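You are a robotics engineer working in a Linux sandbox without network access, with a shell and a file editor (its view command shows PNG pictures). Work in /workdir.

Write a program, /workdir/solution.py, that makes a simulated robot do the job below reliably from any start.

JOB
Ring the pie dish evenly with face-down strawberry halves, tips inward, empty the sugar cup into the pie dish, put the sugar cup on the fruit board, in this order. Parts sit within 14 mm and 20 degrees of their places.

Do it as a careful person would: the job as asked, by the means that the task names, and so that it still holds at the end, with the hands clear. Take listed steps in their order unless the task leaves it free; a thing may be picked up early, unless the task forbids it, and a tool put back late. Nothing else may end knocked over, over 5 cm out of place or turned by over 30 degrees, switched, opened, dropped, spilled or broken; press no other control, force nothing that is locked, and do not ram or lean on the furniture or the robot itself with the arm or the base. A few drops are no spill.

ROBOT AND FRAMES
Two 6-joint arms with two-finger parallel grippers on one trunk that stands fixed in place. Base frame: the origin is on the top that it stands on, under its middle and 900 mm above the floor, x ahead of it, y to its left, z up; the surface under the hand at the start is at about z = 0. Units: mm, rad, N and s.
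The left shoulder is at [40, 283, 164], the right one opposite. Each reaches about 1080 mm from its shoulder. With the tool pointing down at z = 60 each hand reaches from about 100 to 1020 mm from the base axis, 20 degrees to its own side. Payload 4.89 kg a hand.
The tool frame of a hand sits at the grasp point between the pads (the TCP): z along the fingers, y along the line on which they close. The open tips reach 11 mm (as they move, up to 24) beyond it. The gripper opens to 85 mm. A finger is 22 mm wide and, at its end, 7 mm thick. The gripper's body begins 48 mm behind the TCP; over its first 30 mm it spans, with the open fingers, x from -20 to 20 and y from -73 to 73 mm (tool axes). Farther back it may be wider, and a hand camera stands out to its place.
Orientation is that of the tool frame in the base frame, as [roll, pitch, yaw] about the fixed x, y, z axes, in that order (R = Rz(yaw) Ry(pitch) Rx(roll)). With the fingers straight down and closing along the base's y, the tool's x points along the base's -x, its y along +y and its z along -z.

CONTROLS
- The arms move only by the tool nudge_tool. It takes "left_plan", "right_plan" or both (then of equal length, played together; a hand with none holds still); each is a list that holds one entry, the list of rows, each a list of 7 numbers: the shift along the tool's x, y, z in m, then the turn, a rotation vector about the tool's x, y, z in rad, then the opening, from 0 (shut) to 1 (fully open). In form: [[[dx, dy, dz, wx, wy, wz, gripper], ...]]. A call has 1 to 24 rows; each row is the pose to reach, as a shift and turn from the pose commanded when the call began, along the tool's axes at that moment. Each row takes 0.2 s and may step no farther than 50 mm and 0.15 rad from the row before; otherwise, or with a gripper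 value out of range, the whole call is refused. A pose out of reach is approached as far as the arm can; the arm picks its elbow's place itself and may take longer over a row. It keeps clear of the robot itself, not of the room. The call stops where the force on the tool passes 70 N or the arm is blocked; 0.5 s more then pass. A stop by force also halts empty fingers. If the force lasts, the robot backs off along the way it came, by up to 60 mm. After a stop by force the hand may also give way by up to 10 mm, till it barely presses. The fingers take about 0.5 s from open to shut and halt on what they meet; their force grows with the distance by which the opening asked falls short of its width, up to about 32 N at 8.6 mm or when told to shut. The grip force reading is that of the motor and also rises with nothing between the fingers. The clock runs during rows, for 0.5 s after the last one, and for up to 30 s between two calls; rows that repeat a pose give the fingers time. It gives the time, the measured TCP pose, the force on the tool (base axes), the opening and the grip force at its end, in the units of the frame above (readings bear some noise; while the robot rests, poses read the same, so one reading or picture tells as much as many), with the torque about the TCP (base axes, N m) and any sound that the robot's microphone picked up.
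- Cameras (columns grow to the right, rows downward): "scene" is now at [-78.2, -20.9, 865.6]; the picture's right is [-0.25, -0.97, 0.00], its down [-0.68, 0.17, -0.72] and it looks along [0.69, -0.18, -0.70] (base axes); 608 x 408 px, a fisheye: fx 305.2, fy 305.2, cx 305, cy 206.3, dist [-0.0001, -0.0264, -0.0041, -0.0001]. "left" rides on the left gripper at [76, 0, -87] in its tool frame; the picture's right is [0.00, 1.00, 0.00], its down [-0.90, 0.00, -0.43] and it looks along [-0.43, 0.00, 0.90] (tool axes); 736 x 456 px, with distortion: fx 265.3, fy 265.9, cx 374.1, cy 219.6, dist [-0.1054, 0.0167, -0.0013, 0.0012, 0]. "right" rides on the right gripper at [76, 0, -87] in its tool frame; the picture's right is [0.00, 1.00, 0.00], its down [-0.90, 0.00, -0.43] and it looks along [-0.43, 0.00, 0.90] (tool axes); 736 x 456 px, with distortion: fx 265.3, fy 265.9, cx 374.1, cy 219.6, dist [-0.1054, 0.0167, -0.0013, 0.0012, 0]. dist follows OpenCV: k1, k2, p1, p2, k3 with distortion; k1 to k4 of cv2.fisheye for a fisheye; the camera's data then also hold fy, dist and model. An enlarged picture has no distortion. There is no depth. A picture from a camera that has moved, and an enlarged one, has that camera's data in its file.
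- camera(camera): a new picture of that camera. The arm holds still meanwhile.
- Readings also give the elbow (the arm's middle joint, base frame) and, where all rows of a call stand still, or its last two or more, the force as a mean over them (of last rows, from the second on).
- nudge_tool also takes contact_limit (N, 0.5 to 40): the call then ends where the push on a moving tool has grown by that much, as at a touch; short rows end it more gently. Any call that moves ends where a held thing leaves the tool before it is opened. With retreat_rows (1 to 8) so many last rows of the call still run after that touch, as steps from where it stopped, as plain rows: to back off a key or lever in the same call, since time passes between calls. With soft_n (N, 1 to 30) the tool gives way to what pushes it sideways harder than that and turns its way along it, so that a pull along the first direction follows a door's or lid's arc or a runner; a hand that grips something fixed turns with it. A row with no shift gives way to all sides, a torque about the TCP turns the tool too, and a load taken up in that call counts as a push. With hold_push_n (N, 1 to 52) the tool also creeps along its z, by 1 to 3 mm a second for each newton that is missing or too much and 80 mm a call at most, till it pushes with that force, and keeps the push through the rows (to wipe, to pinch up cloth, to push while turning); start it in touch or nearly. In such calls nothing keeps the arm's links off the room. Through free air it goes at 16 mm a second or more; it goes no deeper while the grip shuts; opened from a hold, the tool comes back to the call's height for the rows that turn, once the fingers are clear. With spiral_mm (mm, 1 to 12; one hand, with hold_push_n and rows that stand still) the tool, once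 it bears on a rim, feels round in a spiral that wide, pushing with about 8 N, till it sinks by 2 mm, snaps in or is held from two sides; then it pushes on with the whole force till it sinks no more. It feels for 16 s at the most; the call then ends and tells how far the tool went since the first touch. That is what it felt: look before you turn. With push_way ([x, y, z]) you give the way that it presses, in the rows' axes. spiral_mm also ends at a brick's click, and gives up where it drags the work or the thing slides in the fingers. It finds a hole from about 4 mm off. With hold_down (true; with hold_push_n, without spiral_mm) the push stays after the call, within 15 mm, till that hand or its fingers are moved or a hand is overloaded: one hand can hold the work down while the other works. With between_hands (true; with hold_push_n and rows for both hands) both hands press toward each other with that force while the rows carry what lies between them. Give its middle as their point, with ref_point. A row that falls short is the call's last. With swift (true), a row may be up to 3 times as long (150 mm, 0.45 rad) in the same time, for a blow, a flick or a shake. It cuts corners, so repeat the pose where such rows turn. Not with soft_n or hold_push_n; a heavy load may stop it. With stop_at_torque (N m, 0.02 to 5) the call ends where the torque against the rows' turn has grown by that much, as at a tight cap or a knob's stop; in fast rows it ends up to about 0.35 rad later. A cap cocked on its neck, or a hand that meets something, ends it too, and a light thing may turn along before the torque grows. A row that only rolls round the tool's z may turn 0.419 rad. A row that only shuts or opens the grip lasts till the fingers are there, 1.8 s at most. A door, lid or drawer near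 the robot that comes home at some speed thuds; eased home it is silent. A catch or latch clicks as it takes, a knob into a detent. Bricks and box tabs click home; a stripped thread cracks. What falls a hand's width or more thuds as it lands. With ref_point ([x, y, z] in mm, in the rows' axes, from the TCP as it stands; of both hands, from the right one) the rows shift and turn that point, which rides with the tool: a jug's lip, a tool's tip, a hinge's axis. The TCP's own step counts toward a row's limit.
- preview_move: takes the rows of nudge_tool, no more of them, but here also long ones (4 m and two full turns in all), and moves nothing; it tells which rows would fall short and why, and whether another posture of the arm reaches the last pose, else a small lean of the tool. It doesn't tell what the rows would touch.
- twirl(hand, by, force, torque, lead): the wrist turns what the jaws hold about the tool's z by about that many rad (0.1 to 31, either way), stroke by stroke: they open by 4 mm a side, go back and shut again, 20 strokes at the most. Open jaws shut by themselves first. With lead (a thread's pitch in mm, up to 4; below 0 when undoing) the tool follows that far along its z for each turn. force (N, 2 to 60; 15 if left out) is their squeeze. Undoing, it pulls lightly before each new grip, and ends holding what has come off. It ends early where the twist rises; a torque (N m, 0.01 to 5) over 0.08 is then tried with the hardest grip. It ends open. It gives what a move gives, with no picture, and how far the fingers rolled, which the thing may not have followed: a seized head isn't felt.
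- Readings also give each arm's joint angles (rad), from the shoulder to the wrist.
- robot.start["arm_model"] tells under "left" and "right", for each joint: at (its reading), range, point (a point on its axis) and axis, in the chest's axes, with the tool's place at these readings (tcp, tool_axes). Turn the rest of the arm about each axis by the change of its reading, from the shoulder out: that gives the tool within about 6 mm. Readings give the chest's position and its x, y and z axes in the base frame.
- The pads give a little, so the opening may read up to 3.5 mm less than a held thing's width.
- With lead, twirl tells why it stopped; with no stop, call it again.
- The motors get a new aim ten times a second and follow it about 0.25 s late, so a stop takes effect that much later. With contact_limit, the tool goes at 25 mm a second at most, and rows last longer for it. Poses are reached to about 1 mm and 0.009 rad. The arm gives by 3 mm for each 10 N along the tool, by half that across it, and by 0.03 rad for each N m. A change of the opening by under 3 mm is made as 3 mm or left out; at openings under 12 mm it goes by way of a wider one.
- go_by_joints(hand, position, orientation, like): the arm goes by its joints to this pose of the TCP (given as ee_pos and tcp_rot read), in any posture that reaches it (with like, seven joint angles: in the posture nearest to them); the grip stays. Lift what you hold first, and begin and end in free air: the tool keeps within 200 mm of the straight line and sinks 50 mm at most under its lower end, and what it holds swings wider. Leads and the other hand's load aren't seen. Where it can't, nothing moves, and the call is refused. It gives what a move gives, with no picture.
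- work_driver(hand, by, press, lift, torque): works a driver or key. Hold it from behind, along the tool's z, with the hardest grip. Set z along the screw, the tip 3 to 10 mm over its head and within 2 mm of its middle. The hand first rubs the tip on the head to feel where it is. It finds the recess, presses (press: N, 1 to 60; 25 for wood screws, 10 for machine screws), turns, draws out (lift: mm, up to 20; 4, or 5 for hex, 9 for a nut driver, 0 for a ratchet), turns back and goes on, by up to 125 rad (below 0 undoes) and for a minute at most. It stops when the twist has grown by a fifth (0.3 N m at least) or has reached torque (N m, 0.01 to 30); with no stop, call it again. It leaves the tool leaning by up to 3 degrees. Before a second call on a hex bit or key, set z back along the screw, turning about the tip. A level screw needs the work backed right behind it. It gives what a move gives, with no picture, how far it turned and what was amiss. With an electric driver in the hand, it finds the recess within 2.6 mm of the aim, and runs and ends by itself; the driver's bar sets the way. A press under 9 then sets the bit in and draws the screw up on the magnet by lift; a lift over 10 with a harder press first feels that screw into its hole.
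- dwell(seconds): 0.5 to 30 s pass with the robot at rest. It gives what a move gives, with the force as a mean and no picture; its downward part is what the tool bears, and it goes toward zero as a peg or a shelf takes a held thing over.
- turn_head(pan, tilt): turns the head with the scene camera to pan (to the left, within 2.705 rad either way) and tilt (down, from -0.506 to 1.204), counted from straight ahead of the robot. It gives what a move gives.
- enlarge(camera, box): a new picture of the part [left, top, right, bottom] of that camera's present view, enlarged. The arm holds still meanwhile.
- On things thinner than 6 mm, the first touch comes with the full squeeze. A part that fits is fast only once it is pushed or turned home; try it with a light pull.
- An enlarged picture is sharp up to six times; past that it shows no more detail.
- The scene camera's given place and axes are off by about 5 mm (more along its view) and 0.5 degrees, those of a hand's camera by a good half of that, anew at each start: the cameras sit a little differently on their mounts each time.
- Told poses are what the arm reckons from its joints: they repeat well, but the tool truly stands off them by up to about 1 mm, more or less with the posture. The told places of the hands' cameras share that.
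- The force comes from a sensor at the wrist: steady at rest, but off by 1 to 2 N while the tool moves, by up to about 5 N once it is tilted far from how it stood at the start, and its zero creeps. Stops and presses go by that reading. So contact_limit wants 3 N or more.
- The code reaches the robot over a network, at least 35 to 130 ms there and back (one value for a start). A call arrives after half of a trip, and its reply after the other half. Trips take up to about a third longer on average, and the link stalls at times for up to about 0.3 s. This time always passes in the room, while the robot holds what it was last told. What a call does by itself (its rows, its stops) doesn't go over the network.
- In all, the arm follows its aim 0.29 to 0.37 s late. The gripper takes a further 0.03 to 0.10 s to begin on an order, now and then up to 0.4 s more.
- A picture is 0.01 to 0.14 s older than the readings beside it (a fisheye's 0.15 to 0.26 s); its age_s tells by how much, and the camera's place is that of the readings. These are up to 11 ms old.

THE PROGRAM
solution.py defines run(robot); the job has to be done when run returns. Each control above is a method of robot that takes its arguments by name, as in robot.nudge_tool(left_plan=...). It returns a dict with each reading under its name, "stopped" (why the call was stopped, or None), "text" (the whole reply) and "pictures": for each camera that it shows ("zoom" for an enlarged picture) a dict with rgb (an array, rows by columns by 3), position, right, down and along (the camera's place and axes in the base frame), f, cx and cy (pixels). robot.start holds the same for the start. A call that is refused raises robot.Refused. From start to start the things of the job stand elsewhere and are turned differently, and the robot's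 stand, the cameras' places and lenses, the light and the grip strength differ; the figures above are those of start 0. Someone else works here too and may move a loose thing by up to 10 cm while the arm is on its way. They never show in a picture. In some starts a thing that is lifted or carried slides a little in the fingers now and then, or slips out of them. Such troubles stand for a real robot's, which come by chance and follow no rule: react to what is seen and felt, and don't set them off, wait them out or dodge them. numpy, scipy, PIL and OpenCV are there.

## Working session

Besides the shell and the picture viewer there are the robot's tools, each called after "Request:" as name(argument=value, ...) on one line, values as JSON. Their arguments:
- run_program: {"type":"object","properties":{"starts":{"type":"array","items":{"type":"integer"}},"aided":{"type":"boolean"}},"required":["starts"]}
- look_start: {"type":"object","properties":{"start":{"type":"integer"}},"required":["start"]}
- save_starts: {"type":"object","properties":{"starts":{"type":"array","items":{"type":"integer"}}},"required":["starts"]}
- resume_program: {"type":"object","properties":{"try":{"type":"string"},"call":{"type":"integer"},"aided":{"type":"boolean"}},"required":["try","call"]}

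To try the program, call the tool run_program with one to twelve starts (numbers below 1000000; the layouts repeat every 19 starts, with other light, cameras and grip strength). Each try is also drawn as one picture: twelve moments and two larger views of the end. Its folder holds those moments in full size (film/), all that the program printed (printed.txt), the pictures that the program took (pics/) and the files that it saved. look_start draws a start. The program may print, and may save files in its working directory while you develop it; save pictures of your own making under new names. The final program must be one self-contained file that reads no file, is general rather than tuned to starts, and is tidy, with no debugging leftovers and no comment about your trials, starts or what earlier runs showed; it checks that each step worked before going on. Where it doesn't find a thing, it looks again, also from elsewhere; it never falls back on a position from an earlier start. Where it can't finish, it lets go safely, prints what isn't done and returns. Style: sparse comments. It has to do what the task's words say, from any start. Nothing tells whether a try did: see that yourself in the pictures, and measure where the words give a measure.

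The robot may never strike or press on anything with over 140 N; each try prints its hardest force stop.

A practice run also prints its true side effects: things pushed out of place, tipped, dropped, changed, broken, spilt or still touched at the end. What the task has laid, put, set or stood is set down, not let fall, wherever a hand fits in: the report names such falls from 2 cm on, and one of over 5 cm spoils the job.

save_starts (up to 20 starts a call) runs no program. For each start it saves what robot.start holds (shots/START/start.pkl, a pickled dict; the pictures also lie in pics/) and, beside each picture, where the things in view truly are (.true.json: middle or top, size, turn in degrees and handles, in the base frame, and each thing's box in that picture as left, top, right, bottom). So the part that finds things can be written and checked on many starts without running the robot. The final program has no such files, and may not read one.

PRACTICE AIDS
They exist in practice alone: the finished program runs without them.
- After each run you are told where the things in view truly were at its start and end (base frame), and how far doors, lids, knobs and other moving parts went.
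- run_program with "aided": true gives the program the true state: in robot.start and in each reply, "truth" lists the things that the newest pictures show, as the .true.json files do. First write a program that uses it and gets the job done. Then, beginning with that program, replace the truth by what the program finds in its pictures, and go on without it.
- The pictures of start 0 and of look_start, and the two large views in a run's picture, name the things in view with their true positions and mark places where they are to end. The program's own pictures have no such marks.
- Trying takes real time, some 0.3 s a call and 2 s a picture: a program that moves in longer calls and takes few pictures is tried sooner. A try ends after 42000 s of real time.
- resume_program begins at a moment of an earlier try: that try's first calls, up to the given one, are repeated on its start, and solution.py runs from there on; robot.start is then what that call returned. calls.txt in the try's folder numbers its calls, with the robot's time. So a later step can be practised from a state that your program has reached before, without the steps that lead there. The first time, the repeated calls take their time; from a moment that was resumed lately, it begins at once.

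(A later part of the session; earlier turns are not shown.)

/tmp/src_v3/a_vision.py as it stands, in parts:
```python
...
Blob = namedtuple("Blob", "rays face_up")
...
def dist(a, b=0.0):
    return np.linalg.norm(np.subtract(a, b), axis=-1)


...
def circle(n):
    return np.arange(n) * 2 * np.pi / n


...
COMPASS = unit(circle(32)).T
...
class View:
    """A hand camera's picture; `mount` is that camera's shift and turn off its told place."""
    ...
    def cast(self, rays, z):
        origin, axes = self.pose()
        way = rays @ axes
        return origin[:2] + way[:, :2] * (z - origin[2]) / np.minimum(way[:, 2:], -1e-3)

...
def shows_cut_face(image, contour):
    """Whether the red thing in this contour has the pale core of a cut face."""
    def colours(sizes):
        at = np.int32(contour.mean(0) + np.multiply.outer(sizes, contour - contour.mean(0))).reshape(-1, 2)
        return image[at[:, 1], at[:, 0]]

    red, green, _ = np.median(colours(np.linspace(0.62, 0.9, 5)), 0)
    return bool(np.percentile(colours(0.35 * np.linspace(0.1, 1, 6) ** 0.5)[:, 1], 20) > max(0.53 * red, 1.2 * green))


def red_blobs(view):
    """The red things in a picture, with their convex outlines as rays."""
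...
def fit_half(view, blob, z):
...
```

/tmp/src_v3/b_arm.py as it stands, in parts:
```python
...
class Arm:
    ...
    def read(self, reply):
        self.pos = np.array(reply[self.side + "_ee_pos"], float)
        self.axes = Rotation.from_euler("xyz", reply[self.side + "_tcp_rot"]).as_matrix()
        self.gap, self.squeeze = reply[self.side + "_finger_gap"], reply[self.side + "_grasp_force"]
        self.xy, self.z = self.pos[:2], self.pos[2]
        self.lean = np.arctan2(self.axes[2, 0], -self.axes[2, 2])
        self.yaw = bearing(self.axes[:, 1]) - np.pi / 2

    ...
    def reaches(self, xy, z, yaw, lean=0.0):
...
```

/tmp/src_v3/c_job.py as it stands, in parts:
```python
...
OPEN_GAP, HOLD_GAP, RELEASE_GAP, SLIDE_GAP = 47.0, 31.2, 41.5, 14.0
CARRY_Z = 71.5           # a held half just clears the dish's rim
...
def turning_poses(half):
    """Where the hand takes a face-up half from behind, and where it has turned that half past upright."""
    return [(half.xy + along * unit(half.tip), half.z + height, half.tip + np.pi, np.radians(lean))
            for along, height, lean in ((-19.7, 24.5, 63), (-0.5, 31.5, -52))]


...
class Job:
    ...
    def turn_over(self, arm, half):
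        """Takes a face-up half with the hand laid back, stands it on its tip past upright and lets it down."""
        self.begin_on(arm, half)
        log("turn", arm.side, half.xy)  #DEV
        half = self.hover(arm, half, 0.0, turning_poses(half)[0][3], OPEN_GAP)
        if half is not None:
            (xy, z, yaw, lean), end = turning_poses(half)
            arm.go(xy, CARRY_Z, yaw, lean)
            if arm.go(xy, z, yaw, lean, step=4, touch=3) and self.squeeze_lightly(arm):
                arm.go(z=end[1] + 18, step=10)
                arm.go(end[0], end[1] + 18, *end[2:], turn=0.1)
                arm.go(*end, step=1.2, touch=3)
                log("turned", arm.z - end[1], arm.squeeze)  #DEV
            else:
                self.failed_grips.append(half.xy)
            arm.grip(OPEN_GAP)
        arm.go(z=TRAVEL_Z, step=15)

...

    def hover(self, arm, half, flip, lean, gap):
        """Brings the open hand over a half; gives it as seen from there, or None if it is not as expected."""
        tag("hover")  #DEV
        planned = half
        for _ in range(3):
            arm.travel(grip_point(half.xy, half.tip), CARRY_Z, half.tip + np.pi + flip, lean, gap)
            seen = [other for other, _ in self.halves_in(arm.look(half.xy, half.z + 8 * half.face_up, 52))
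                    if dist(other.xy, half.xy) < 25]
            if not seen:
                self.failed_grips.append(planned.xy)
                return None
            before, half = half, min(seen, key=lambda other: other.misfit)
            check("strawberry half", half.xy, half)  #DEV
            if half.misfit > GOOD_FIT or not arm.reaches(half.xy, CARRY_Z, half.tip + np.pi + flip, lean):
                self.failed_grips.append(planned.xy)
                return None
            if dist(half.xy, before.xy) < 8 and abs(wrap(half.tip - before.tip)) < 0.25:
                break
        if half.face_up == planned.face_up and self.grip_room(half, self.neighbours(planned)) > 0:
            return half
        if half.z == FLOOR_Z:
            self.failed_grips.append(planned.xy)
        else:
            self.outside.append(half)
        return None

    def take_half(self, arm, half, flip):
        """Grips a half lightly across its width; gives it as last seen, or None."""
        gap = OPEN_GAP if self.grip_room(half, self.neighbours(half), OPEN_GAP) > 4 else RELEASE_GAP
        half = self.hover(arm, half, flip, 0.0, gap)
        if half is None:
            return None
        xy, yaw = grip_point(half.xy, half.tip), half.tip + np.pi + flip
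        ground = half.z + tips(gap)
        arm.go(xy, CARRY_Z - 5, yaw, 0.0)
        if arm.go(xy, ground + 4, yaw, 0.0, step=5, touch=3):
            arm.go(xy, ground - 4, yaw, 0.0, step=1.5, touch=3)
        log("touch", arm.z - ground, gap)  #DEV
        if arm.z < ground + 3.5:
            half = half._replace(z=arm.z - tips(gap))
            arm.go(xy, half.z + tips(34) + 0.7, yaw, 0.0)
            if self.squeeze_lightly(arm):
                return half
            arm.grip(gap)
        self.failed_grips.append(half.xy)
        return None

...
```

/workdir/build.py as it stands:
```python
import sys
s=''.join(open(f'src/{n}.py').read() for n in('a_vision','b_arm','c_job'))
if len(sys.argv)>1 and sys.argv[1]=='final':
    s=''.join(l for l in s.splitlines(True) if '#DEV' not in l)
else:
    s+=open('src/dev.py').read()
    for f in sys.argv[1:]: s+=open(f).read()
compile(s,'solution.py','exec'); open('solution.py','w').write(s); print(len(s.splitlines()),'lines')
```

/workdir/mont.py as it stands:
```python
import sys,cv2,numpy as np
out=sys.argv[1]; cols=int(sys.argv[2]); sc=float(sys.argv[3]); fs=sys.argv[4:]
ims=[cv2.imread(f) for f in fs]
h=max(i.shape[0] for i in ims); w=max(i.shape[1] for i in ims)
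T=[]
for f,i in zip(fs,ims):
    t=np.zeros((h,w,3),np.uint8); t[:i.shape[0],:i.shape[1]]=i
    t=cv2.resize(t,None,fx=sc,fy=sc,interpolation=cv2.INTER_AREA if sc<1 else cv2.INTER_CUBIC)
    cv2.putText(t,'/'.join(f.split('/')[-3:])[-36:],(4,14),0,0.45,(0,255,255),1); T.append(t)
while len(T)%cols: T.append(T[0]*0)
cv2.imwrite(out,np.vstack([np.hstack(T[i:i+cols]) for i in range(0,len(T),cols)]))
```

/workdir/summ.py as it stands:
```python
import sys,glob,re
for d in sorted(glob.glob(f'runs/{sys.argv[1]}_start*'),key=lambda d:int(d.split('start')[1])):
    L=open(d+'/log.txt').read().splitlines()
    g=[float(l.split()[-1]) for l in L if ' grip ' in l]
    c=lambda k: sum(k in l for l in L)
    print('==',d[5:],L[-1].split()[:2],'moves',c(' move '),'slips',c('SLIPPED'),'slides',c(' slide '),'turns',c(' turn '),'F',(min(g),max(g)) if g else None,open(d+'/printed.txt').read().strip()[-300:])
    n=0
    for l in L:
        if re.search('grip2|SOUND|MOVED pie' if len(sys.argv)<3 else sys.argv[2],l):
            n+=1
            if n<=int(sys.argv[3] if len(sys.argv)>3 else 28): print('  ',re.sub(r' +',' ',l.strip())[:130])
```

```bash
cd /workdir && sed -n '/318.0 c197/,/353.9/p' runs/026_start7/log.txt | cut -c1-170 | grep -v "pie dish" | head -40; ls runs/026_start7/p04[3-7]*png runs/026_start14/p05[5-8]*png runs/026_start18/p05[6-9]*png; python3 mont.py /tmp/m.png 3 0.6 runs/026_start7/p044_*.png runs/026_start14/p056_*.png runs/026_start18/p057_*.png runs/026_start7/p046_*.png runs/026_start14/p058_*.png runs/026_start18/p059_*.png
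```

```text
 318.0 c197 p43 board 0.853
 318.0 c197 p43    ? fruit board [612.2 265.6] err [0.2 0.6]
 318.0 c197 p43    ? strawberry half [636.1 182.6] err [-0.9  0.6] 0.397 UP tilt 169 z 12.0 fit 0.676
 318.0 c197 p43 turn left [636.1 182.6]
 322.9 c200 p44    ? strawberry half [636.4 178. ] err [-0.6 -4. ] -1.8  tilt 169 z 12.0 fit 1.1
 327.1 c203 p45 dish 1.7
 327.1 c203 p45    ? strawberry half [655.7 -64.6] err [0.7 0.4] 0.108  tilt 0 z 5.0 fit 0.293
 327.1 c203 p45    ? strawberry half [611.5 -76.8] err [0.5 0.2] 0.0595  tilt 0 z 5.0 fit 0.301
 327.1 c203 p45    ? strawberry half [ 594.1 -118.2] err [ 0.1 -0.2] 1.5  tilt 0 z 5.0 fit 0.189
 327.1 c203 p45    ? strawberry half [ 695.5 -135.6] err [-0.5  0.4] -0.437  tilt 0 z 5.0 fit 0.274
 327.1 c203 p45    ? strawberry half [ 615.  -159.3] err [-0.   0.7] 1.7  tilt 0 z 5.0 fit 0.157
 327.1 c203 p45    ? strawberry half [ 660.5 -165.6] err [0.5 0.4] 0.995  tilt 0 z 5.0 fit 0.229
 327.1 c203 p45 move left [636.4 178. ] -> [691.8 -90.6] flip 0 
 331.1 c206 p46    ? strawberry half [636.2 181.4] err [-0.8 -0.6] -7.13e-05 UP tilt 169 z 12.0 fit 0.464
 335.9 c209 p47 dish 1.7
 335.9 c209 p47    ? strawberry half [655.7 -64.3] err [0.7 0.7] -0.198  tilt 0 z 5.0 fit 0.307
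 335.9 c209 p47    ? strawberry half [611.5 -76.5] err [0.5 0.5] -0.00199  tilt 0 z 5.0 fit 0.278
 335.9 c209 p47    ? strawberry half [ 594.1 -117.9] err [0.1 0.1] 1.7  tilt 0 z 5.0 fit 0.186
 335.9 c209 p47    ? strawberry half [ 695.6 -135.4] err [-0.4  0.6] -0.3  tilt 0 z 5.0 fit 0.275
 335.9 c209 p47    ? strawberry half [ 614.9 -159. ] err [-0.1  1. ] 1.6  tilt 0 z 5.0 fit 0.174
 335.9 c209 p47    ? strawberry half [ 660.5 -165.4] err [0.5 0.6] 1.1  tilt 0 z 5.0 fit 0.233
 335.9 c209 p47 turn left [636.2 181.4]
 340.9 c212 p48    ? strawberry half [636.1 178. ] err [-0.9 -4. ] -1.7  tilt 169 z 12.0 fit 1.1
 345.9 c215 p49 dish 1.7
 345.9 c215 p49    ? strawberry half [655.3 -64.4] err [0.3 0.6] -0.281  tilt 0 z 5.0 fit 0.317
 345.9 c215 p49    ? strawberry half [611.1 -76.6] err [0.1 0.4] 0.149  tilt 0 z 5.0 fit 0.309
 345.9 c215 p49    ? strawberry half [ 593.7 -118. ] err [-0.3  0. ] 1.8  tilt 0 z 5.0 fit 0.193
 345.9 c215 p49    ? strawberry half [ 695.2 -135.5] err [-0.8  0.5] -0.294  tilt 0 z 5.0 fit 0.304
 345.9 c215 p49    ? strawberry half [ 614.6 -159.1] err [-0.4  0.9] 1.6  tilt 0 z 5.0 fit 0.198
 345.9 c215 p49    ? strawberry half [ 660.  -165.4] err [-0.   0.6] 0.952  tilt 0 z 5.0 fit 0.26
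 345.9 c215 p49 move left [636.1 178. ] -> [691.3 -90.4] flip 0 
 350.0 c218 p50    ? strawberry half [636.2 181.3] err [-0.8 -0.7] -4.18e-05 UP tilt 169 z 12.0 fit 0.472
 353.9 c221 p51 dish 1.6
runs/026_start14/p055_dish.png
runs/026_start14/p056_hover.png
runs/026_start14/p057_dish.png
runs/026_start14/p058_hover.png
runs/026_start18/p056_dish.png
runs/026_start18/p057_hover.png
runs/026_start18/p058_dish.png
runs/026_start18/p059_hover.png
runs/026_start7/p043_board.png
runs/026_start7/p044_hover.png
runs/026_start7/p045_dish.png
runs/026_start7/p046_hover.png
runs/026_start7/p047_dish.png
```

View /tmp/m.png

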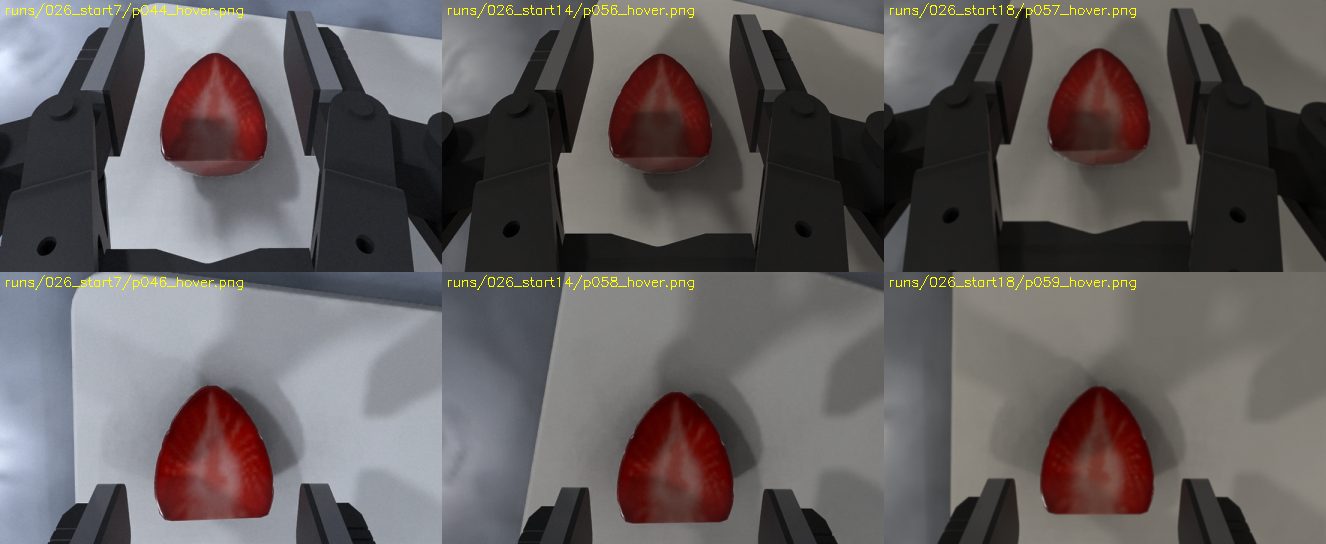

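```bash
cd /workdir && cat t5.py && python3 - <<'E'
import re
p='src/c_job.py'; s=open(p).read()
s=s.replace("half = self.hover(arm, half, 0.0, turning_poses(half)[0][3], OPEN_GAP)","half = self.hover(arm, half, 0.0, OPEN_GAP)")
s=s.replace("def hover(self, arm, half, flip, lean, gap):","def hover(self, arm, half, flip, gap):")
s=s.replace("half.tip + np.pi + flip, lean, gap)\n            seen","half.tip + np.pi + flip, 0.0, gap)\n            seen")
s=s.replace("not arm.reaches(half.xy, CARRY_Z, half.tip + np.pi + flip, lean)","not arm.reaches(half.xy, CARRY_Z, half.tip + np.pi + flip)")
s=s.replace("half = self.hover(arm, half, flip, 0.0, gap)","half = self.hover(arm, half, flip, gap)")
open(p,'w').write(s)
E
grep -n "hover" src/c_job.py; python3 build.py
```

```text
import sys,glob,pickle
from multiprocessing import Pool
src=open('src/a_vision.py').read()
exec(src)
def feat(red,green,part,inner,mask):
    f=lambda k: cv2.fillConvexPoly(np.zeros_like(mask),cv2.convexHull(np.round(k*part+(1-k)*part.mean(0)).astype(np.int32)),1)>0
    outer=f(0.9)&~f(0.6); m=np.median
    return (m(green[inner]/(red[inner]+1)), m(red[inner])/m(red[outer]), m(green[inner])/(m(green[outer])+1), np.percentile(green[inner]/(red[inner]+1),20), np.percentile(green[inner],20)/(m(red[outer])))
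def load(f):
    d=pickle.load(open(f,'rb')); p=dict(d['pic']); p['rgb']=cv2.imread(f[:-3]+'png')[...,::-1]
    return View(p,np.zeros(6)),d
def one(f):
    cv2.setNumThreads(1)
    v,d=load(f); T=[t for t in d['truth'] or [] if t['name']=='strawberry half']; rows=[]
    for b in red_blobs(v):
        s=v.cast(b.rays,15); c=s.mean(0)
        if not T or not 25<np.ptp(s@COMPASS,axis=0).max()<100: continue
        t=min(T,key=lambda t:dist(t['centre'][:2],c))
        if dist(t['centre'][:2],c)>45: continue
        z=max(0,t['foot_top_z'][0]+(6 if t['tilt']>150 else 0)); z=min((0,5,12),key=lambda q:abs(q-z))
        if t['foot_top_z'][0]>25: continue
        h=fit_half(v,b,z); tip=np.radians(t['yaw']+90+180*(t['tilt']>150))
        rows.append((t['tilt'],h.misfit,dist(h.xy,t['centre'][:2]),abs(np.degrees(wrap(h.tip-tip))),b.face_up,f))
    return rows
np.set_printoptions(precision=2,suppress=True,linewidth=220)
for g in sys.argv[1:]:
    rows=sum(Pool(8).map(one,sorted(glob.glob(g))),[]); R=np.array([r[:-1] for r in rows],float)
    for name,k in (('down',(R[:,0]<50)&(R[:,1]<2.5)),('up',(R[:,0]>=150)&(R[:,1]<2.5)),('junk',R[:,1]>=2.5)):
        if k.any(): print(g[5:],name,k.sum(),'said up',R[k,4].sum(),*[f"{n}{np.percentile(R[k,i+1],[50,95,100])}" for i,n in enumerate('fit err ang'.split())])
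471:        half = self.hover(arm, half, 0.0, OPEN_GAP)
501:    def hover(self, arm, half, flip, gap):
503:        tag("hover")  #DEV
530:        half = self.hover(arm, half, flip, gap)
1279 lines
```

```bash
cd /workdir && cat > t6.py <<'E'
import sys,glob,pickle
from multiprocessing import Pool
exec(open('src/a_vision.py').read())
def shows_cut_face(image, contour):
    def colours(sizes):
        at = np.int32(contour.mean(0) + np.multiply.outer(sizes, contour - contour.mean(0))).reshape(-1, 2)
        return image[at[:, 1], at[:, 0]]
    red, green, _ = np.median(colours(np.linspace(0.62, 0.9, 5)), 0)
    c=colours(0.35 * np.linspace(0.1, 1, 6) ** 0.5)
    g20=np.percentile(c[:,1],20); r=c[:,1]/(c[:,0]+1)
    return (g20/red, g20/(green+1), np.percentile(r,20), np.percentile(r,10), np.median(r), green/red, np.median(c[:,1])/red)
def load(f):
    d=pickle.load(open(f,'rb')); p=dict(d['pic']); p['rgb']=cv2.imread(f[:-3]+'png')[...,::-1]
    return View(p,np.zeros(6)),d
def one(f):
    cv2.setNumThreads(1)
    v,d=load(f); T=[t for t in d['truth'] or [] if t['name']=='strawberry half']; rows=[]
    for b in red_blobs(v):
        s=v.cast(b.rays,15); c=s.mean(0)
        if not T or not 25<np.ptp(s@COMPASS,axis=0).max()<100: continue
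        t=min(T,key=lambda t:dist(t['centre'][:2],c))
        if dist(t['centre'][:2],c)>20 or t['foot_top_z'][0]>25: continue
        z=max(0,t['foot_top_z'][0]+(6 if t['tilt']>150 else 0)); z=min((0,5,12),key=lambda q:abs(q-z))
        h=fit_half(v,Blob(b.rays,t['tilt']>150),z)
        rows.append((t['tilt'],h.misfit,*b.face_up,f))
    return rows
fs=[f for g in sys.argv[1:] for f in sorted(glob.glob(g))]
rows=sum(Pool(8).map(one,fs),[]); pickle.dump(rows,open('/tmp/faces.pkl','wb')); print(len(fs),len(rows))
E
time python3 t6.py 'runs/02[3-6]*/p*_hover.pkl' 'runs/02[3-6]*/p*_dish.pkl' 'runs/02[3-6]*/p*_board.pkl' 'runs/02[3-6]*/p*_stray.pkl' 'runs/01[5-9]*/p*_dish.pkl' 'runs/01[5-9]*/p*_hover.pkl'
python3 - <<'E'
import pickle,numpy as np
rows=pickle.load(open('/tmp/faces.pkl','rb')); R=np.array([r[:-1] for r in rows],float); F=np.array([r[-1] for r in rows])
np.set_printoptions(precision=2,suppress=True,linewidth=200)
dn=(R[:,0]<30)&(R[:,1]<1.5); up=(R[:,0]>150)&(R[:,1]<1.5)
print(dn.sum(),up.sum())
for i,n in enumerate('g20/red g20/green r20 r10 r50 outer g50/red'.split()):
    print(n,'down',np.percentile(R[dn,i+2],[50,90,99,99.8,100]),'up',np.percentile(R[up,i+2],[0,1,5,20,50]))
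cur=(R[:,2]>0.53)&(R[:,3]>1.2)
print('cur: false up',(cur&dn).sum(),'missed',(~cur&up).sum(),sorted(set(f.split('_')[-1] for f in F[~cur&up])))
for k in np.nonzero((cur&dn)|(~cur&up))[0][:: max(1,((cur&dn)|(~cur&up)).sum()//14)]: print(F[k][5:],R[k])
E
```

```text
1262 4244
3661 424
g20/red down [0.24 0.32 0.6  0.69 0.75] up [0.39 0.42 0.46 0.6  0.64]
g20/green down [0.74 0.93 1.39 1.74 1.9 ] up [0.99 1.06 1.61 2.04 2.76]
r20 down [0.22 0.3  0.52 0.57 0.58] up [0.39 0.4  0.49 0.5  0.52]
r10 down [0.2  0.28 0.46 0.55 0.56] up [0.37 0.38 0.46 0.48 0.5 ]
r50 down [0.26 0.37 0.62 0.63 0.69] up [0.49 0.54 0.55 0.56 0.57]
outer down [0.31 0.38 0.51 0.58 0.59] up [0.08 0.11 0.12 0.19 0.22]
g50/red down [0.28 0.4  0.7  0.89 0.99] up [0.49 0.49 0.52 0.69 0.72]
cur: false up 20 missed 66 ['dish.pkl', 'hover.pkl', 'stray.pkl']
026_start14/p024_hover.pkl [169.     0.49   0.53   4.53   0.48   0.47   0.56   0.11   0.64]
026_start14/p072_hover.pkl [169.     0.47   0.46   2.04   0.53   0.49   0.6    0.21   0.52]
026_start14/p096_hover.pkl [169.     0.47   0.47   1.98   0.53   0.5    0.61   0.22   0.52]
026_start18/p057_hover.pkl [169.     0.51   0.51   2.12   0.54   0.5    0.62   0.23   0.61]
026_start18/p081_hover.pkl [169.     0.51   0.5    1.79   0.56   0.51   0.63   0.27   0.54]
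026_start18/p105_hover.pkl [169.     0.51   0.5    2.06   0.54   0.51   0.62   0.23   0.58]
026_start7/p052_hover.pkl [169.     0.48   0.45   1.74   0.57   0.52   0.64   0.25   0.49]
026_start7/p076_hover.pkl [169.     0.47   0.44   1.77   0.56   0.51   0.63   0.24   0.49]
026_start7/p100_hover.pkl [169.     0.47   0.46   1.76   0.56   0.52   0.64   0.25   0.5 ]
024_start2/p080_dish.pkl [169.     0.95   0.4    1.02   0.4    0.39   0.53   0.38   0.64]
024_start6/p047_dish.pkl [169.     1.34   0.43   1.09   0.41   0.38   0.55   0.39   0.68]
026_start15/p034_board.pkl [0.   0.39 0.56 1.63 0.42 0.35 0.52 0.32 0.72]
024_start2/p065_stray.pkl [0.   0.56 0.67 1.58 0.51 0.46 0.62 0.41 0.92]
024_start6/p022_stray.pkl [169.     1.2    0.52   1.19   0.49   0.44   0.55   0.43   0.66]
025_start2/p069_stray.pkl [0.   0.63 0.67 1.65 0.5  0.45 0.6  0.39 0.88]
real	0m33.071s
user	0m58.675s
sys	0m6.237s
```

```bash
cd /workdir && python3 - <<'E'
import pickle,numpy as np,cv2
rows=pickle.load(open('/tmp/faces.pkl','rb')); R=np.array([r[:-1] for r in rows],float); F=np.array([r[-1] for r in rows])
dn=(R[:,0]<30)&(R[:,1]<1.5); up=(R[:,0]>150)&(R[:,1]<1.5)
ims=[]
for kinds in (['hover'],['dish'],['board','stray']):
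    k=np.array([any(q in f for q in kinds) for f in F])
    im=np.full((440,440,3),255,np.uint8)
    P=lambda a,b:(int(a*450),int(440-b*700))
    for m,c in ((dn,(200,0,0)),(up,(0,0,255))):
        for r in R[m&k]: cv2.circle(im,P(r[2],r[7]),2,c,-1)
    cv2.line(im,P(0.53,0),P(0.53,0.44),(0,160,0)); cv2.line(im,P(0.53,0.44),P(0.75,0.625),(0,160,0))
    for a in np.arange(0,1,0.1): cv2.putText(im,f'{a:.1f}',P(a,0.005),0,0.35,(0,0,0)); cv2.putText(im,f'{a:.1f}',P(0,a),0,0.35,(0,0,0))
    cv2.putText(im,kinds[0]+' x=core g20/red y=outer g/r',(40,15),0,0.5,(0,0,0)); ims.append(im)
cv2.imwrite('/tmp/sc.png',np.hstack(ims))
cur=(R[:,2]>0.53)&(R[:,3]>1.2)
print([f[5:] for f in F[cur&dn]])
E
```

```text
['024_start2/p018_board.pkl', '024_start2/p026_board.pkl', '024_start2/p044_board.pkl', '025_start2/p021_board.pkl', '025_start2/p029_board.pkl', '026_start15/p034_board.pkl', '026_start16/p042_board.pkl', '024_start2/p039_stray.pkl', '024_start2/p050_stray.pkl', '024_start2/p060_stray.pkl', '024_start2/p065_stray.pkl', '024_start2/p089_stray.pkl', '024_start2/p093_stray.pkl', '024_start2/p097_stray.pkl', '024_start2/p105_stray.pkl', '024_start4/p027_stray.pkl', '024_start6/p057_stray.pkl', '025_start2/p022_stray.pkl', '025_start2/p069_stray.pkl', '026_start7/p025_stray.pkl']
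```

View /tmp/sc.png

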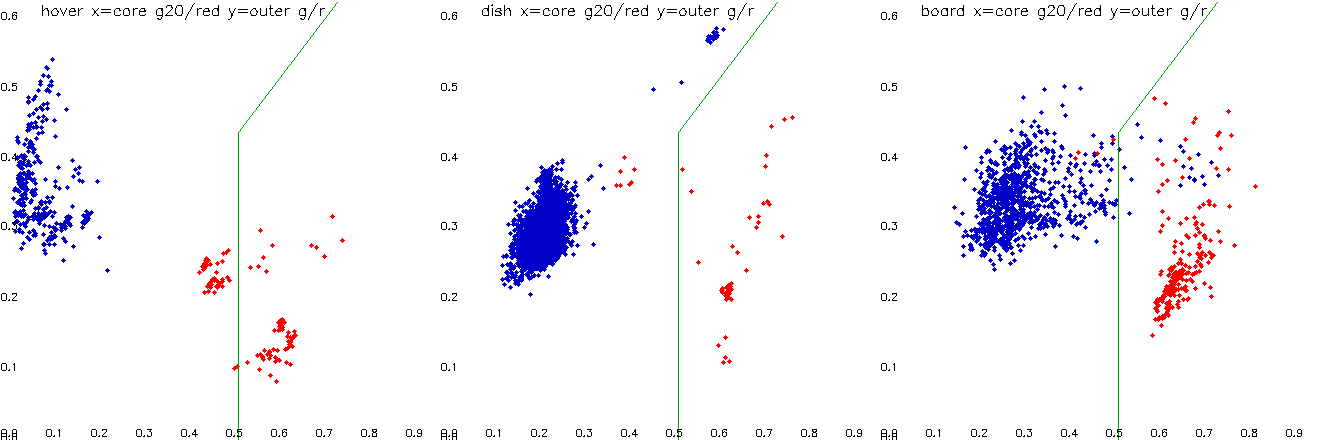

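```bash
cd /workdir && python3 - <<'E'
p='src/a_vision.py'; s=open(p).read()
old="""    return bool(np.percentile(colours(0.35 * np.linspace(0.1, 1, 6) ** 0.5)[:, 1], 20) > max(0.53 * red, 1.2 * green))"""
new="""    core = np.percentile(colours(0.35 * np.linspace(0.1, 1, 6) ** 0.5)[:, 1], 20)
    return bool(core > np.clip(0.53 * red, 1.2 * green, 1.6 * green))"""
assert old in s; open(p,'w').write(s.replace(old,new))
import pickle,numpy as np
rows=pickle.load(open('/tmp/faces.pkl','rb')); R=np.array([r[:-1] for r in rows],float); F=np.array([r[-1] for r in rows])
dn=(R[:,0]<30)&(R[:,1]<1.5); up=(R[:,0]>150)&(R[:,1]<1.5)
cur=R[:,2]>np.clip(0.53,1.2*R[:,7],1.6*R[:,7])
from collections import Counter
print(Counter(f.split('_')[-1] for f in F[cur&dn]),Counter(f.split('_')[-1] for f in F[~cur&up]))
E
python3 build.py
```

```text
Counter({'stray.pkl': 14, 'board.pkl': 8}) Counter({'dish.pkl': 7, 'stray.pkl': 4})
1280 lines
```

Request:
run_program(starts=[7,14,18,0], aided=true)

```text
start 7: the program ran to its end; ended at 424 s after 248 calls; force stops 0; side effects: none; picture: runs/027_start7/film.png
truly, at the start (base frame, mm): pie dish middle [645.0, -116.0, 20.0], turned 24.0 degrees; strawberry half middle [631.0, 168.0, 21.0], turned 98.0 degrees; strawberry half middle [653.0, 226.0, 21.0], turned -111.0 degrees; strawberry half middle [650.0, 289.0, 21.0], turned 75.0 degrees; strawberry half middle [660.0, 354.0, 21.0], turned 56.0 degrees; strawberry half middle [569.0, 208.0, 21.0], turned -71.0 degrees; strawberry half middle [567.0, 274.0, 21.0], turned 66.0 degrees; strawberry half middle [589.0, 333.0, 21.0], turned -72.0 degrees; sugar cup middle [555.0, -313.0, 17.0], turned -112.0 degrees; fruit board middle [612.0, 265.0, 6.0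], turned 81.0 degrees; strawberry top middle [409.0, 281.0, 21.0], turned -116.0 degrees; strawberry top middle [434.0, 281.0, 13.0], turned -98.0 degrees; strawberry slice middle [335.0, 2.0, 70.0], turned -155.0 degrees; strawberry slice middle [333.0, -23.0, 54.0], turned -47.0 degrees; strawberry slice middle [316.0, -28.0, 55.0], turned -32.0 degrees; strawberry slice middle [343.0, -6.0, 48.0], turned -38.0 degrees
truly, at the end (base frame, mm): pie dish middle [645.0, -116.0, 20.0], turned 24.0 degrees; strawberry half middle [657.0, -65.0, 14.0], turned 168.0 degrees; strawberry half middle [611.0, -76.0, 14.0], turned -142.0 degrees; strawberry half middle [692.0, -92.0, 14.0], turned 120.0 degrees; strawberry half middle [659.0, -167.0, 14.0], turned 16.0 degrees; strawberry half middle [614.0, -156.0, 14.0], turned -34.0 degrees; strawberry half middle [693.0, -139.0, 14.0], turned 66.0 degrees; strawberry half middle [592.0, -118.0, 14.0], turned -88.0 degrees; sugar cup middle [611.0, 267.0, 29.0], turned -98.0 degrees; fruit board middle [612.0, 265.0, 6.0], turned 81.0 degrees; scraps tub lid middle [599.0, 700.0, 135.0], turned to -0.0 degrees (shut 0.0, open 108.0); kitchen scale tare button middle [514.0, -515.0, 19.0], slid to -0.0 (shut 0.0, open 2.0); strawberry middle [392.0, 453.0, 14.0], turned -71.0 degrees; strawberry middle [398.0, 406.0, 15.0], turned 76.0 degrees; sugar dish middle [385.0, -385.0, 23.0], turned -90.0 degrees; strawberry clamshell middle [345.0, 421.0, 19.0], turned -81.0 degrees
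truly, parts that move: kitchen scale tare button slides from 0 (shut) to 2 (open) mm: -0 at the start, -0 to -0 on the way, -0 at the end; scraps tub lid turns from 0 (shut) to 108 (open) degrees: -0 at the start, -0 to -0 on the way, -0 at the end; clamshell lid turns from 0 (shut) to 180 (open) degrees: 180 at the start, 180 to 180 on the way, 180 at the end

start 14: the program ran to its end; ended at 412 s after 237 calls; force stops 0; side effects: none; picture: runs/027_start14/film.png
truly, at the start (base frame, mm): pie dish middle [655.0, -242.0, 20.0], turned -89.0 degrees; strawberry half middle [666.0, 18.0, 21.0], turned 88.0 degrees; strawberry half middle [698.0, 71.0, 21.0], turned -121.0 degrees; strawberry half middle [705.0, 134.0, 21.0], turned 65.0 degrees; strawberry half middle [727.0, 196.0, 21.0], turned 46.0 degrees; strawberry half middle [612.0, 68.0, 21.0], turned -81.0 degrees; strawberry half middle [621.0, 134.0, 21.0], turned 56.0 degrees; strawberry half middle [653.0, 188.0, 21.0], turned -82.0 degrees; sugar cup middle [551.0, -416.0, 17.0], turned -169.0 degrees; fruit board middle [664.0, 117.0, 6.0], turned 71.0 degrees; strawberry top middle [484.0, 181.0, 13.0], turned -98.0 degrees; strawberry top middle [459.0, 181.0, 21.0], turned -116.0 degrees; strawberry top middle [473.0, 237.0, 10.0], turned -101.0 degrees; strawberry top middle [446.0, 209.0, 10.0], turned -96.0 degrees; strawberry slice middle [385.0, -98.0, 70.0], turned -155.0 degrees; strawberry top middle [421.0, 179.0, 11.0], turned -111.0 degrees
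truly, at the end (base frame, mm): pie dish middle [655.0, -242.0, 20.0], turned -89.0 degrees; strawberry half middle [706.0, -237.0, 14.0], turned 96.0 degrees; strawberry half middle [638.0, -192.0, 14.0], turned -161.0 degrees; strawberry half middle [646.0, -295.0, 14.0], turned -7.0 degrees; strawberry half middle [684.0, -200.0, 14.0], turned 146.0 degrees; strawberry half middle [610.0, -269.0, 14.0], turned -57.0 degrees; strawberry half middle [690.0, -281.0, 14.0], turned 46.0 degrees; strawberry half middle [605.0, -221.0, 14.0], turned -108.0 degrees; sugar cup middle [663.0, 117.0, 29.0], turned -169.0 degrees; fruit board middle [664.0, 117.0, 6.0], turned 71.0 degrees; scraps tub lid middle [649.0, 600.0, 135.0], turned to -0.0 degrees (shut 0.0, open 108.0); sugar dish middle [435.0, -485.0, 23.0], turned -90.0 degrees; scraps tub middle [650.0, 600.0, 64.0], turned -90.0 degrees; kitchen scale tare button middle [564.0, -615.0, 19.0], slid to -0.0 (shut 0.0, open 2.0); strawberry middle [442.0, 353.0, 14.0], turned -71.0 degrees; tea towel middle [345.0, 602.0, 3.0], its own corners [[178.0, 716.0, 1.0], [180.0, 711.0, 3.0], [187.0, 712.0, 4.0], [192.0, 712.0, 6.0]], 27% lying open
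truly, parts that move: clamshell lid turns from 0 (shut) to 180 (open) degrees: 180 at the start, 180 to 180 on the way, 180 at the end; scraps tub lid turns from 0 (shut) to 108 (open) degrees: -0 at the start, -0 to -0 on the way, -0 at the end; kitchen scale tare button slides from 0 (shut) to 2 (open) mm: -0 at the start, -0 to -0 on the way, -0 at the end

start 18: the program ran to its end; ended at 369 s after 232 calls; force stops 0; side effects: none; picture: runs/027_start18/film.png
truly, at the start (base frame, mm): pie dish middle [649.0, -102.0, 20.0], turned 85.0 degrees; strawberry half middle [681.0, 119.0, 21.0], turned 100.0 degrees; strawberry half middle [701.0, 177.0, 21.0], turned -109.0 degrees; strawberry half middle [696.0, 241.0, 21.0], turned 76.0 degrees; strawberry half middle [705.0, 306.0, 21.0], turned 57.0 degrees; strawberry half middle [618.0, 158.0, 21.0], turned -69.0 degrees; strawberry half middle [613.0, 224.0, 21.0], turned 68.0 degrees; strawberry half middle [634.0, 283.0, 21.0], turned -71.0 degrees; sugar cup middle [675.0, -351.0, 17.0], turned 83.0 degrees; fruit board middle [659.0, 216.0, 6.0], turned 83.0 degrees; strawberry top middle [459.0, 231.0, 21.0], turned -116.0 degrees; strawberry top middle [484.0, 231.0, 13.0], turned -98.0 degrees; strawberry top middle [473.0, 287.0, 10.0], turned -101.0 degrees; strawberry top middle [446.0, 259.0, 10.0], turned -96.0 degrees; strawberry top middle [421.0, 229.0, 11.0], turned -111.0 degrees; clamshell lid middle [415.0, 246.0, 13.0], turned to 180.0 degrees (shut 0.0, open 180.0)
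truly, at the end (base frame, mm): pie dish middle [649.0, -102.0, 20.0], turned 85.0 degrees; strawberry half middle [691.0, -76.0, 14.0], turned 125.0 degrees; strawberry half middle [611.0, -64.0, 14.0], turned -135.0 degrees; strawberry half middle [655.0, -49.0, 14.0], turned 176.0 degrees; strawberry half middle [667.0, -152.0, 14.0], turned 20.0 degrees; strawberry half middle [622.0, -146.0, 14.0], turned -30.0 degrees; strawberry half middle [698.0, -120.0, 14.0], turned 72.0 degrees; strawberry half middle [597.0, -109.0, 14.0], turned -77.0 degrees; sugar cup middle [659.0, 215.0, 29.0], turned 97.0 degrees; fruit board middle [659.0, 216.0, 6.0], turned 83.0 degrees; scraps tub lid middle [649.0, 650.0, 135.0], turned to -0.0 degrees (shut 0.0, open 108.0); sugar dish middle [435.0, -435.0, 23.0], turned -90.0 degrees; strawberry middle [442.0, 403.0, 14.0], turned -71.0 degrees; strawberry middle [390.0, 395.0, 14.0], turned -74.0 degrees; kitchen scale tare button middle [564.0, -565.0, 19.0], slid to -0.0 (shut 0.0, open 2.0); strawberry clamshell middle [395.0, 371.0, 19.0], turned -81.0 degrees
truly, parts that move: clamshell lid turns from 0 (shut) to 180 (open) degrees: 180 at the start, 180 to 180 on the way, 180 at the end; scraps tub lid turns from 0 (shut) to 108 (open) degrees: -0 at the start, -0 to -0 on the way, -0 at the end; kitchen scale tare button slides from 0 (shut) to 2 (open) mm: -0 at the start, -0 to -0 on the way, -0 at the end

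start 0: the program ran to its end; ended at 393 s after 234 calls; force stops 0; side effects: none; picture: runs/027_start0/film.png
truly, at the start (base frame, mm): pie dish middle [614.0, -110.0, 20.0], turned -84.0 degrees; strawberry half middle [631.0, 95.0, 21.0], turned 94.0 degrees; strawberry half middle [658.0, 150.0, 21.0], turned -115.0 degrees; strawberry half middle [659.0, 214.0, 21.0], turned 70.0 degrees; strawberry half middle [675.0, 278.0, 21.0], turned 51.0 degrees; strawberry half middle [572.0, 139.0, 21.0], turned -75.0 degrees; strawberry half middle [575.0, 206.0, 21.0], turned 62.0 degrees; strawberry half middle [602.0, 262.0, 21.0], turned -77.0 degrees; sugar cup middle [634.0, -304.0, 17.0], turned -21.0 degrees; fruit board middle [620.0, 193.0, 6.0], turned 77.0 degrees; strawberry top middle [409.0, 281.0, 21.0], turned -116.0 degrees; strawberry top middle [434.0, 281.0, 13.0], turned -98.0 degrees; strawberry slice middle [335.0, 2.0, 70.0], turned -155.0 degrees; strawberry slice middle [333.0, -23.0, 54.0], turned -47.0 degrees; strawberry slice middle [344.0, 16.0, 60.0], turned 86.0 degrees; strawberry slice middle [316.0, -28.0, 55.0], turned -32.0 degrees
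truly, at the end (base frame, mm): pie dish middle [614.0, -110.0, 20.0], turned -84.0 degrees; strawberry half middle [632.0, -62.0, 14.0], turned 160.0 degrees; strawberry half middle [585.0, -66.0, 14.0], turned -148.0 degrees; strawberry half middle [665.0, -93.0, 14.0], turned 113.0 degrees; strawberry half middle [620.0, -163.0, 14.0], turned 6.0 degrees; strawberry half middle [577.0, -148.0, 14.0], turned -44.0 degrees; strawberry half middle [660.0, -139.0, 14.0], turned 59.0 degrees; strawberry half middle [562.0, -105.0, 14.0], turned -96.0 degrees; sugar cup middle [618.0, 192.0, 29.0], turned -6.0 degrees; fruit board middle [620.0, 193.0, 6.0], turned 77.0 degrees; scraps tub lid middle [599.0, 700.0, 135.0], turned to -0.0 degrees (shut 0.0, open 108.0); kitchen scale tare button middle [514.0, -515.0, 19.0], slid to -0.0 (shut 0.0, open 2.0); strawberry middle [392.0, 453.0, 14.0], turned -71.0 degrees; strawberry middle [398.0, 406.0, 15.0], turned 76.0 degrees; strawberry middle [340.0, 445.0, 14.0], turned -74.0 degrees; strawberry clamshell middle [345.0, 421.0, 19.0], turned -81.0 degrees
truly, parts that move: kitchen scale tare button slides from 0 (shut) to 2 (open) mm: -0 at the start, -0 to -0 on the way, -0 at the end; scraps tub lid turns from 0 (shut) to 108 (open) degrees: -0 at the start, -0 to -0 on the way, -0 at the end; clamshell lid turns from 0 (shut) to 180 (open) degrees: 180 at the start, 180 to 180 on the way, 180 at the end
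```

```bash
cd /workdir && python3 summ.py 027 'grip2|DROP|SLIP|SOUND|slide|turn|MOVED pie|MOVED fruit|DONE|ring below|cup |stood' 30 | grep -v '?'
```

```text
== 027_start0 ['388.6', 'c233'] moves 9 slips 0 slides 2 turns 0 F (7.4, 8.4) 
   218.9 c142 p30 slide [601.5 262.2] -> [610.5 262.2] cost -4.8 gap 14.0 h 15.0
   252.7 c160 p35 slide [610.3 262.1] -> [618.1 266.6] cost -4.8 gap 14.0 h 15.0
   325.4 c202 p46 cup 1.5 0.0776 0.497
   333.1 c205 p47 cup 1.6 0.0717 0.489
   337.6 c208 p48 cup 1.7 0.0711 0.142
   343.9 c212 p48 MOVED sugar cup (634.0 -304.0 17.0) (616.0 -118.0 65.0) 1
   343.9 c212 p49 ring below 4 ((4.0 2.8) (7.5 3.9) (11.8 2.1) (10.3 2.1))
   363.3 c220 p50 cup 1.5 0.00359 -0.572
   367.0 c222 p50 MOVED sugar cup (615.0 -119.0 65.0) (617.0 194.0 64.0) 1
   367.0 c222 p51 cup 1.7 0.00434 0.5
   371.6 c224 p51 stood 0
   377.2 c228 p51 MOVED sugar cup (617.0 194.0 64.0) (618.0 192.0 29.0) 0
   385.9 c231 p53 cup 1.7 0.0153 0.5
== 027_start7 ['419.2', 'c247'] moves 9 slips 3 slides 3 turns 0 F (7.6, 10.1) 
   85.2 c50 p13 SLIPPED [576.2 86.6 71.1]
   164.8 c103 p22 SLIPPED [613.7 144.5 72.2]
   256.9 c165 p33 slide [577.1 143.9] -> [584.1 156. ] cost -4.7 gap 14.0 h 15.0
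   296.9 c185 p36 SLIPPED [ 608.5 -164.3 73.5]
   299.5 c188 p37 slide [ 605.7 -174.4] -> [ 619.7 -150.2] cost 1.2 gap 14.0 h 15.0 up
   315.4 c195 p38 slide [ 617.7 -151.1] -> [ 612. -158.] cost -2.0 gap 14.0 h 15.0
   353.7 c216 p45 cup 1.7 0.0985 0.387
   361.5 c219 p46 cup 1.7 0.0865 0.329
   366.0 c222 p47 cup 1.7 0.0827 0.0917
   372.7 c226 p47 MOVED sugar cup (555.0 -313.0 17.0) (646.0 -124.0 65.0) 1
   372.7 c226 p48 ring below 4 ((4.2 1.7) (6.5 3.3) (19.5 7.6) (11.4 2.1) (9.5 2.1))
   392.4 c234 p48 MOVED sugar cup (646.0 -124.0 65.0) (645.0 -126.0 65.0) 0
   392.4 c234 p49 cup 1.5 0.00323 -0.677
   396.8 c236 p49 MOVED sugar cup (645.0 -126.0 65.0) (610.0 268.0 62.0) 1
   396.8 c236 p50 cup 1.7 0.00388 0.5
   401.6 c238 p50 stood 0
   407.2 c242 p50 MOVED sugar cup (610.0 268.0 62.0) (611.0 267.0 29.0) 0
   416.1 c245 p52 cup 1.6 0.0112 0.5
== 027_start14 ['406.8', 'c236'] moves 8 slips 1 slides 1 turns 0 F (7.6, 9.8) 
   150.5 c94 p22 SLIPPED [ 605.1 -167.7 71.8]
   250.3 c162 p35 slide [ 624.6 -111.4] -> [636.9 -77.6] cost -4.1 gap 14.0 h 15.0
   344.8 c206 p45 cup 1.6 0.0849 0.457
   349.6 c208 p46 cup 1.6 0.0755 0.33
   353.9 c211 p47 cup 1.7 0.0748 0.074
   360.1 c215 p47 MOVED sugar cup (551.0 -416.0 17.0) (656.0 -254.0 64.0) 0
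   360.1 c215 p48 ring below 3 ((4.1 2.8) (4.6 3.1) (18.6 6.5) (18.9 6.7) (13.7 2.4) (11.6 2.0))
   380.0 c223 p48 MOVED sugar cup (656.0 -254.0 64.0) (655.0 -252.0 64.0) 1
   380.0 c223 p49 cup 1.5 0.00423 -0.663
   384.0 c225 p49 MOVED sugar cup (655.0 -252.0 64.0) (664.0 117.0 64.0) 0
   384.0 c225 p50 cup 1.6 0.00562 0.5
   388.6 c227 p50 stood 0.9
   393.8 c231 p50 MOVED sugar cup (664.0 117.0 64.0) (663.0 117.0 29.0) 0
   402.6 c234 p52 cup 1.6 0.0106 0.5
== 027_start18 ['363.2', 'c231'] moves 9 slips 1 slides 1 turns 0 F (6.2, 8.4) 
   198.1 c134 p28 SLIPPED [667.8 33.3 71.6]
   232.0 c158 p33 slide [643.9 89.4] -> [646.3 103.1] cost -4.5 gap 14.0 h 15.0
   300.0 c200 p44 cup 1.4 0.0948 0.461
   307.5 c203 p45 cup 1.3 0.0853 0.45
   311.8 c206 p46 cup 1.7 0.0817 0.12
   318.2 c210 p46 MOVED sugar cup (675.0 -351.0 17.0) (649.0 -112.0 63.0) 1
   318.2 c210 p47 ring below 3 ((5.3 2.4) (4.9 4.5) (19.7 5.6) (16.0 5.2) (10.4 2.2))
   337.2 c218 p47 MOVED sugar cup (649.0 -112.0 63.0) (650.0 -112.0 65.0) 1
   337.2 c218 p48 cup 1.6 0.0054 -0.605
   341.0 c220 p48 MOVED sugar cup (650.0 -112.0 65.0) (658.0 216.0 62.0) 1
   341.0 c220 p49 cup 1.6 0.00691 0.5
   345.6 c222 p49 stood 0.2
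   351.1 c226 p49 MOVED sugar cup (658.0 216.0 62.0) (659.0 215.0 29.0) 0
   360.6 c229 p51 cup 1.6 0.00896 0.5
```

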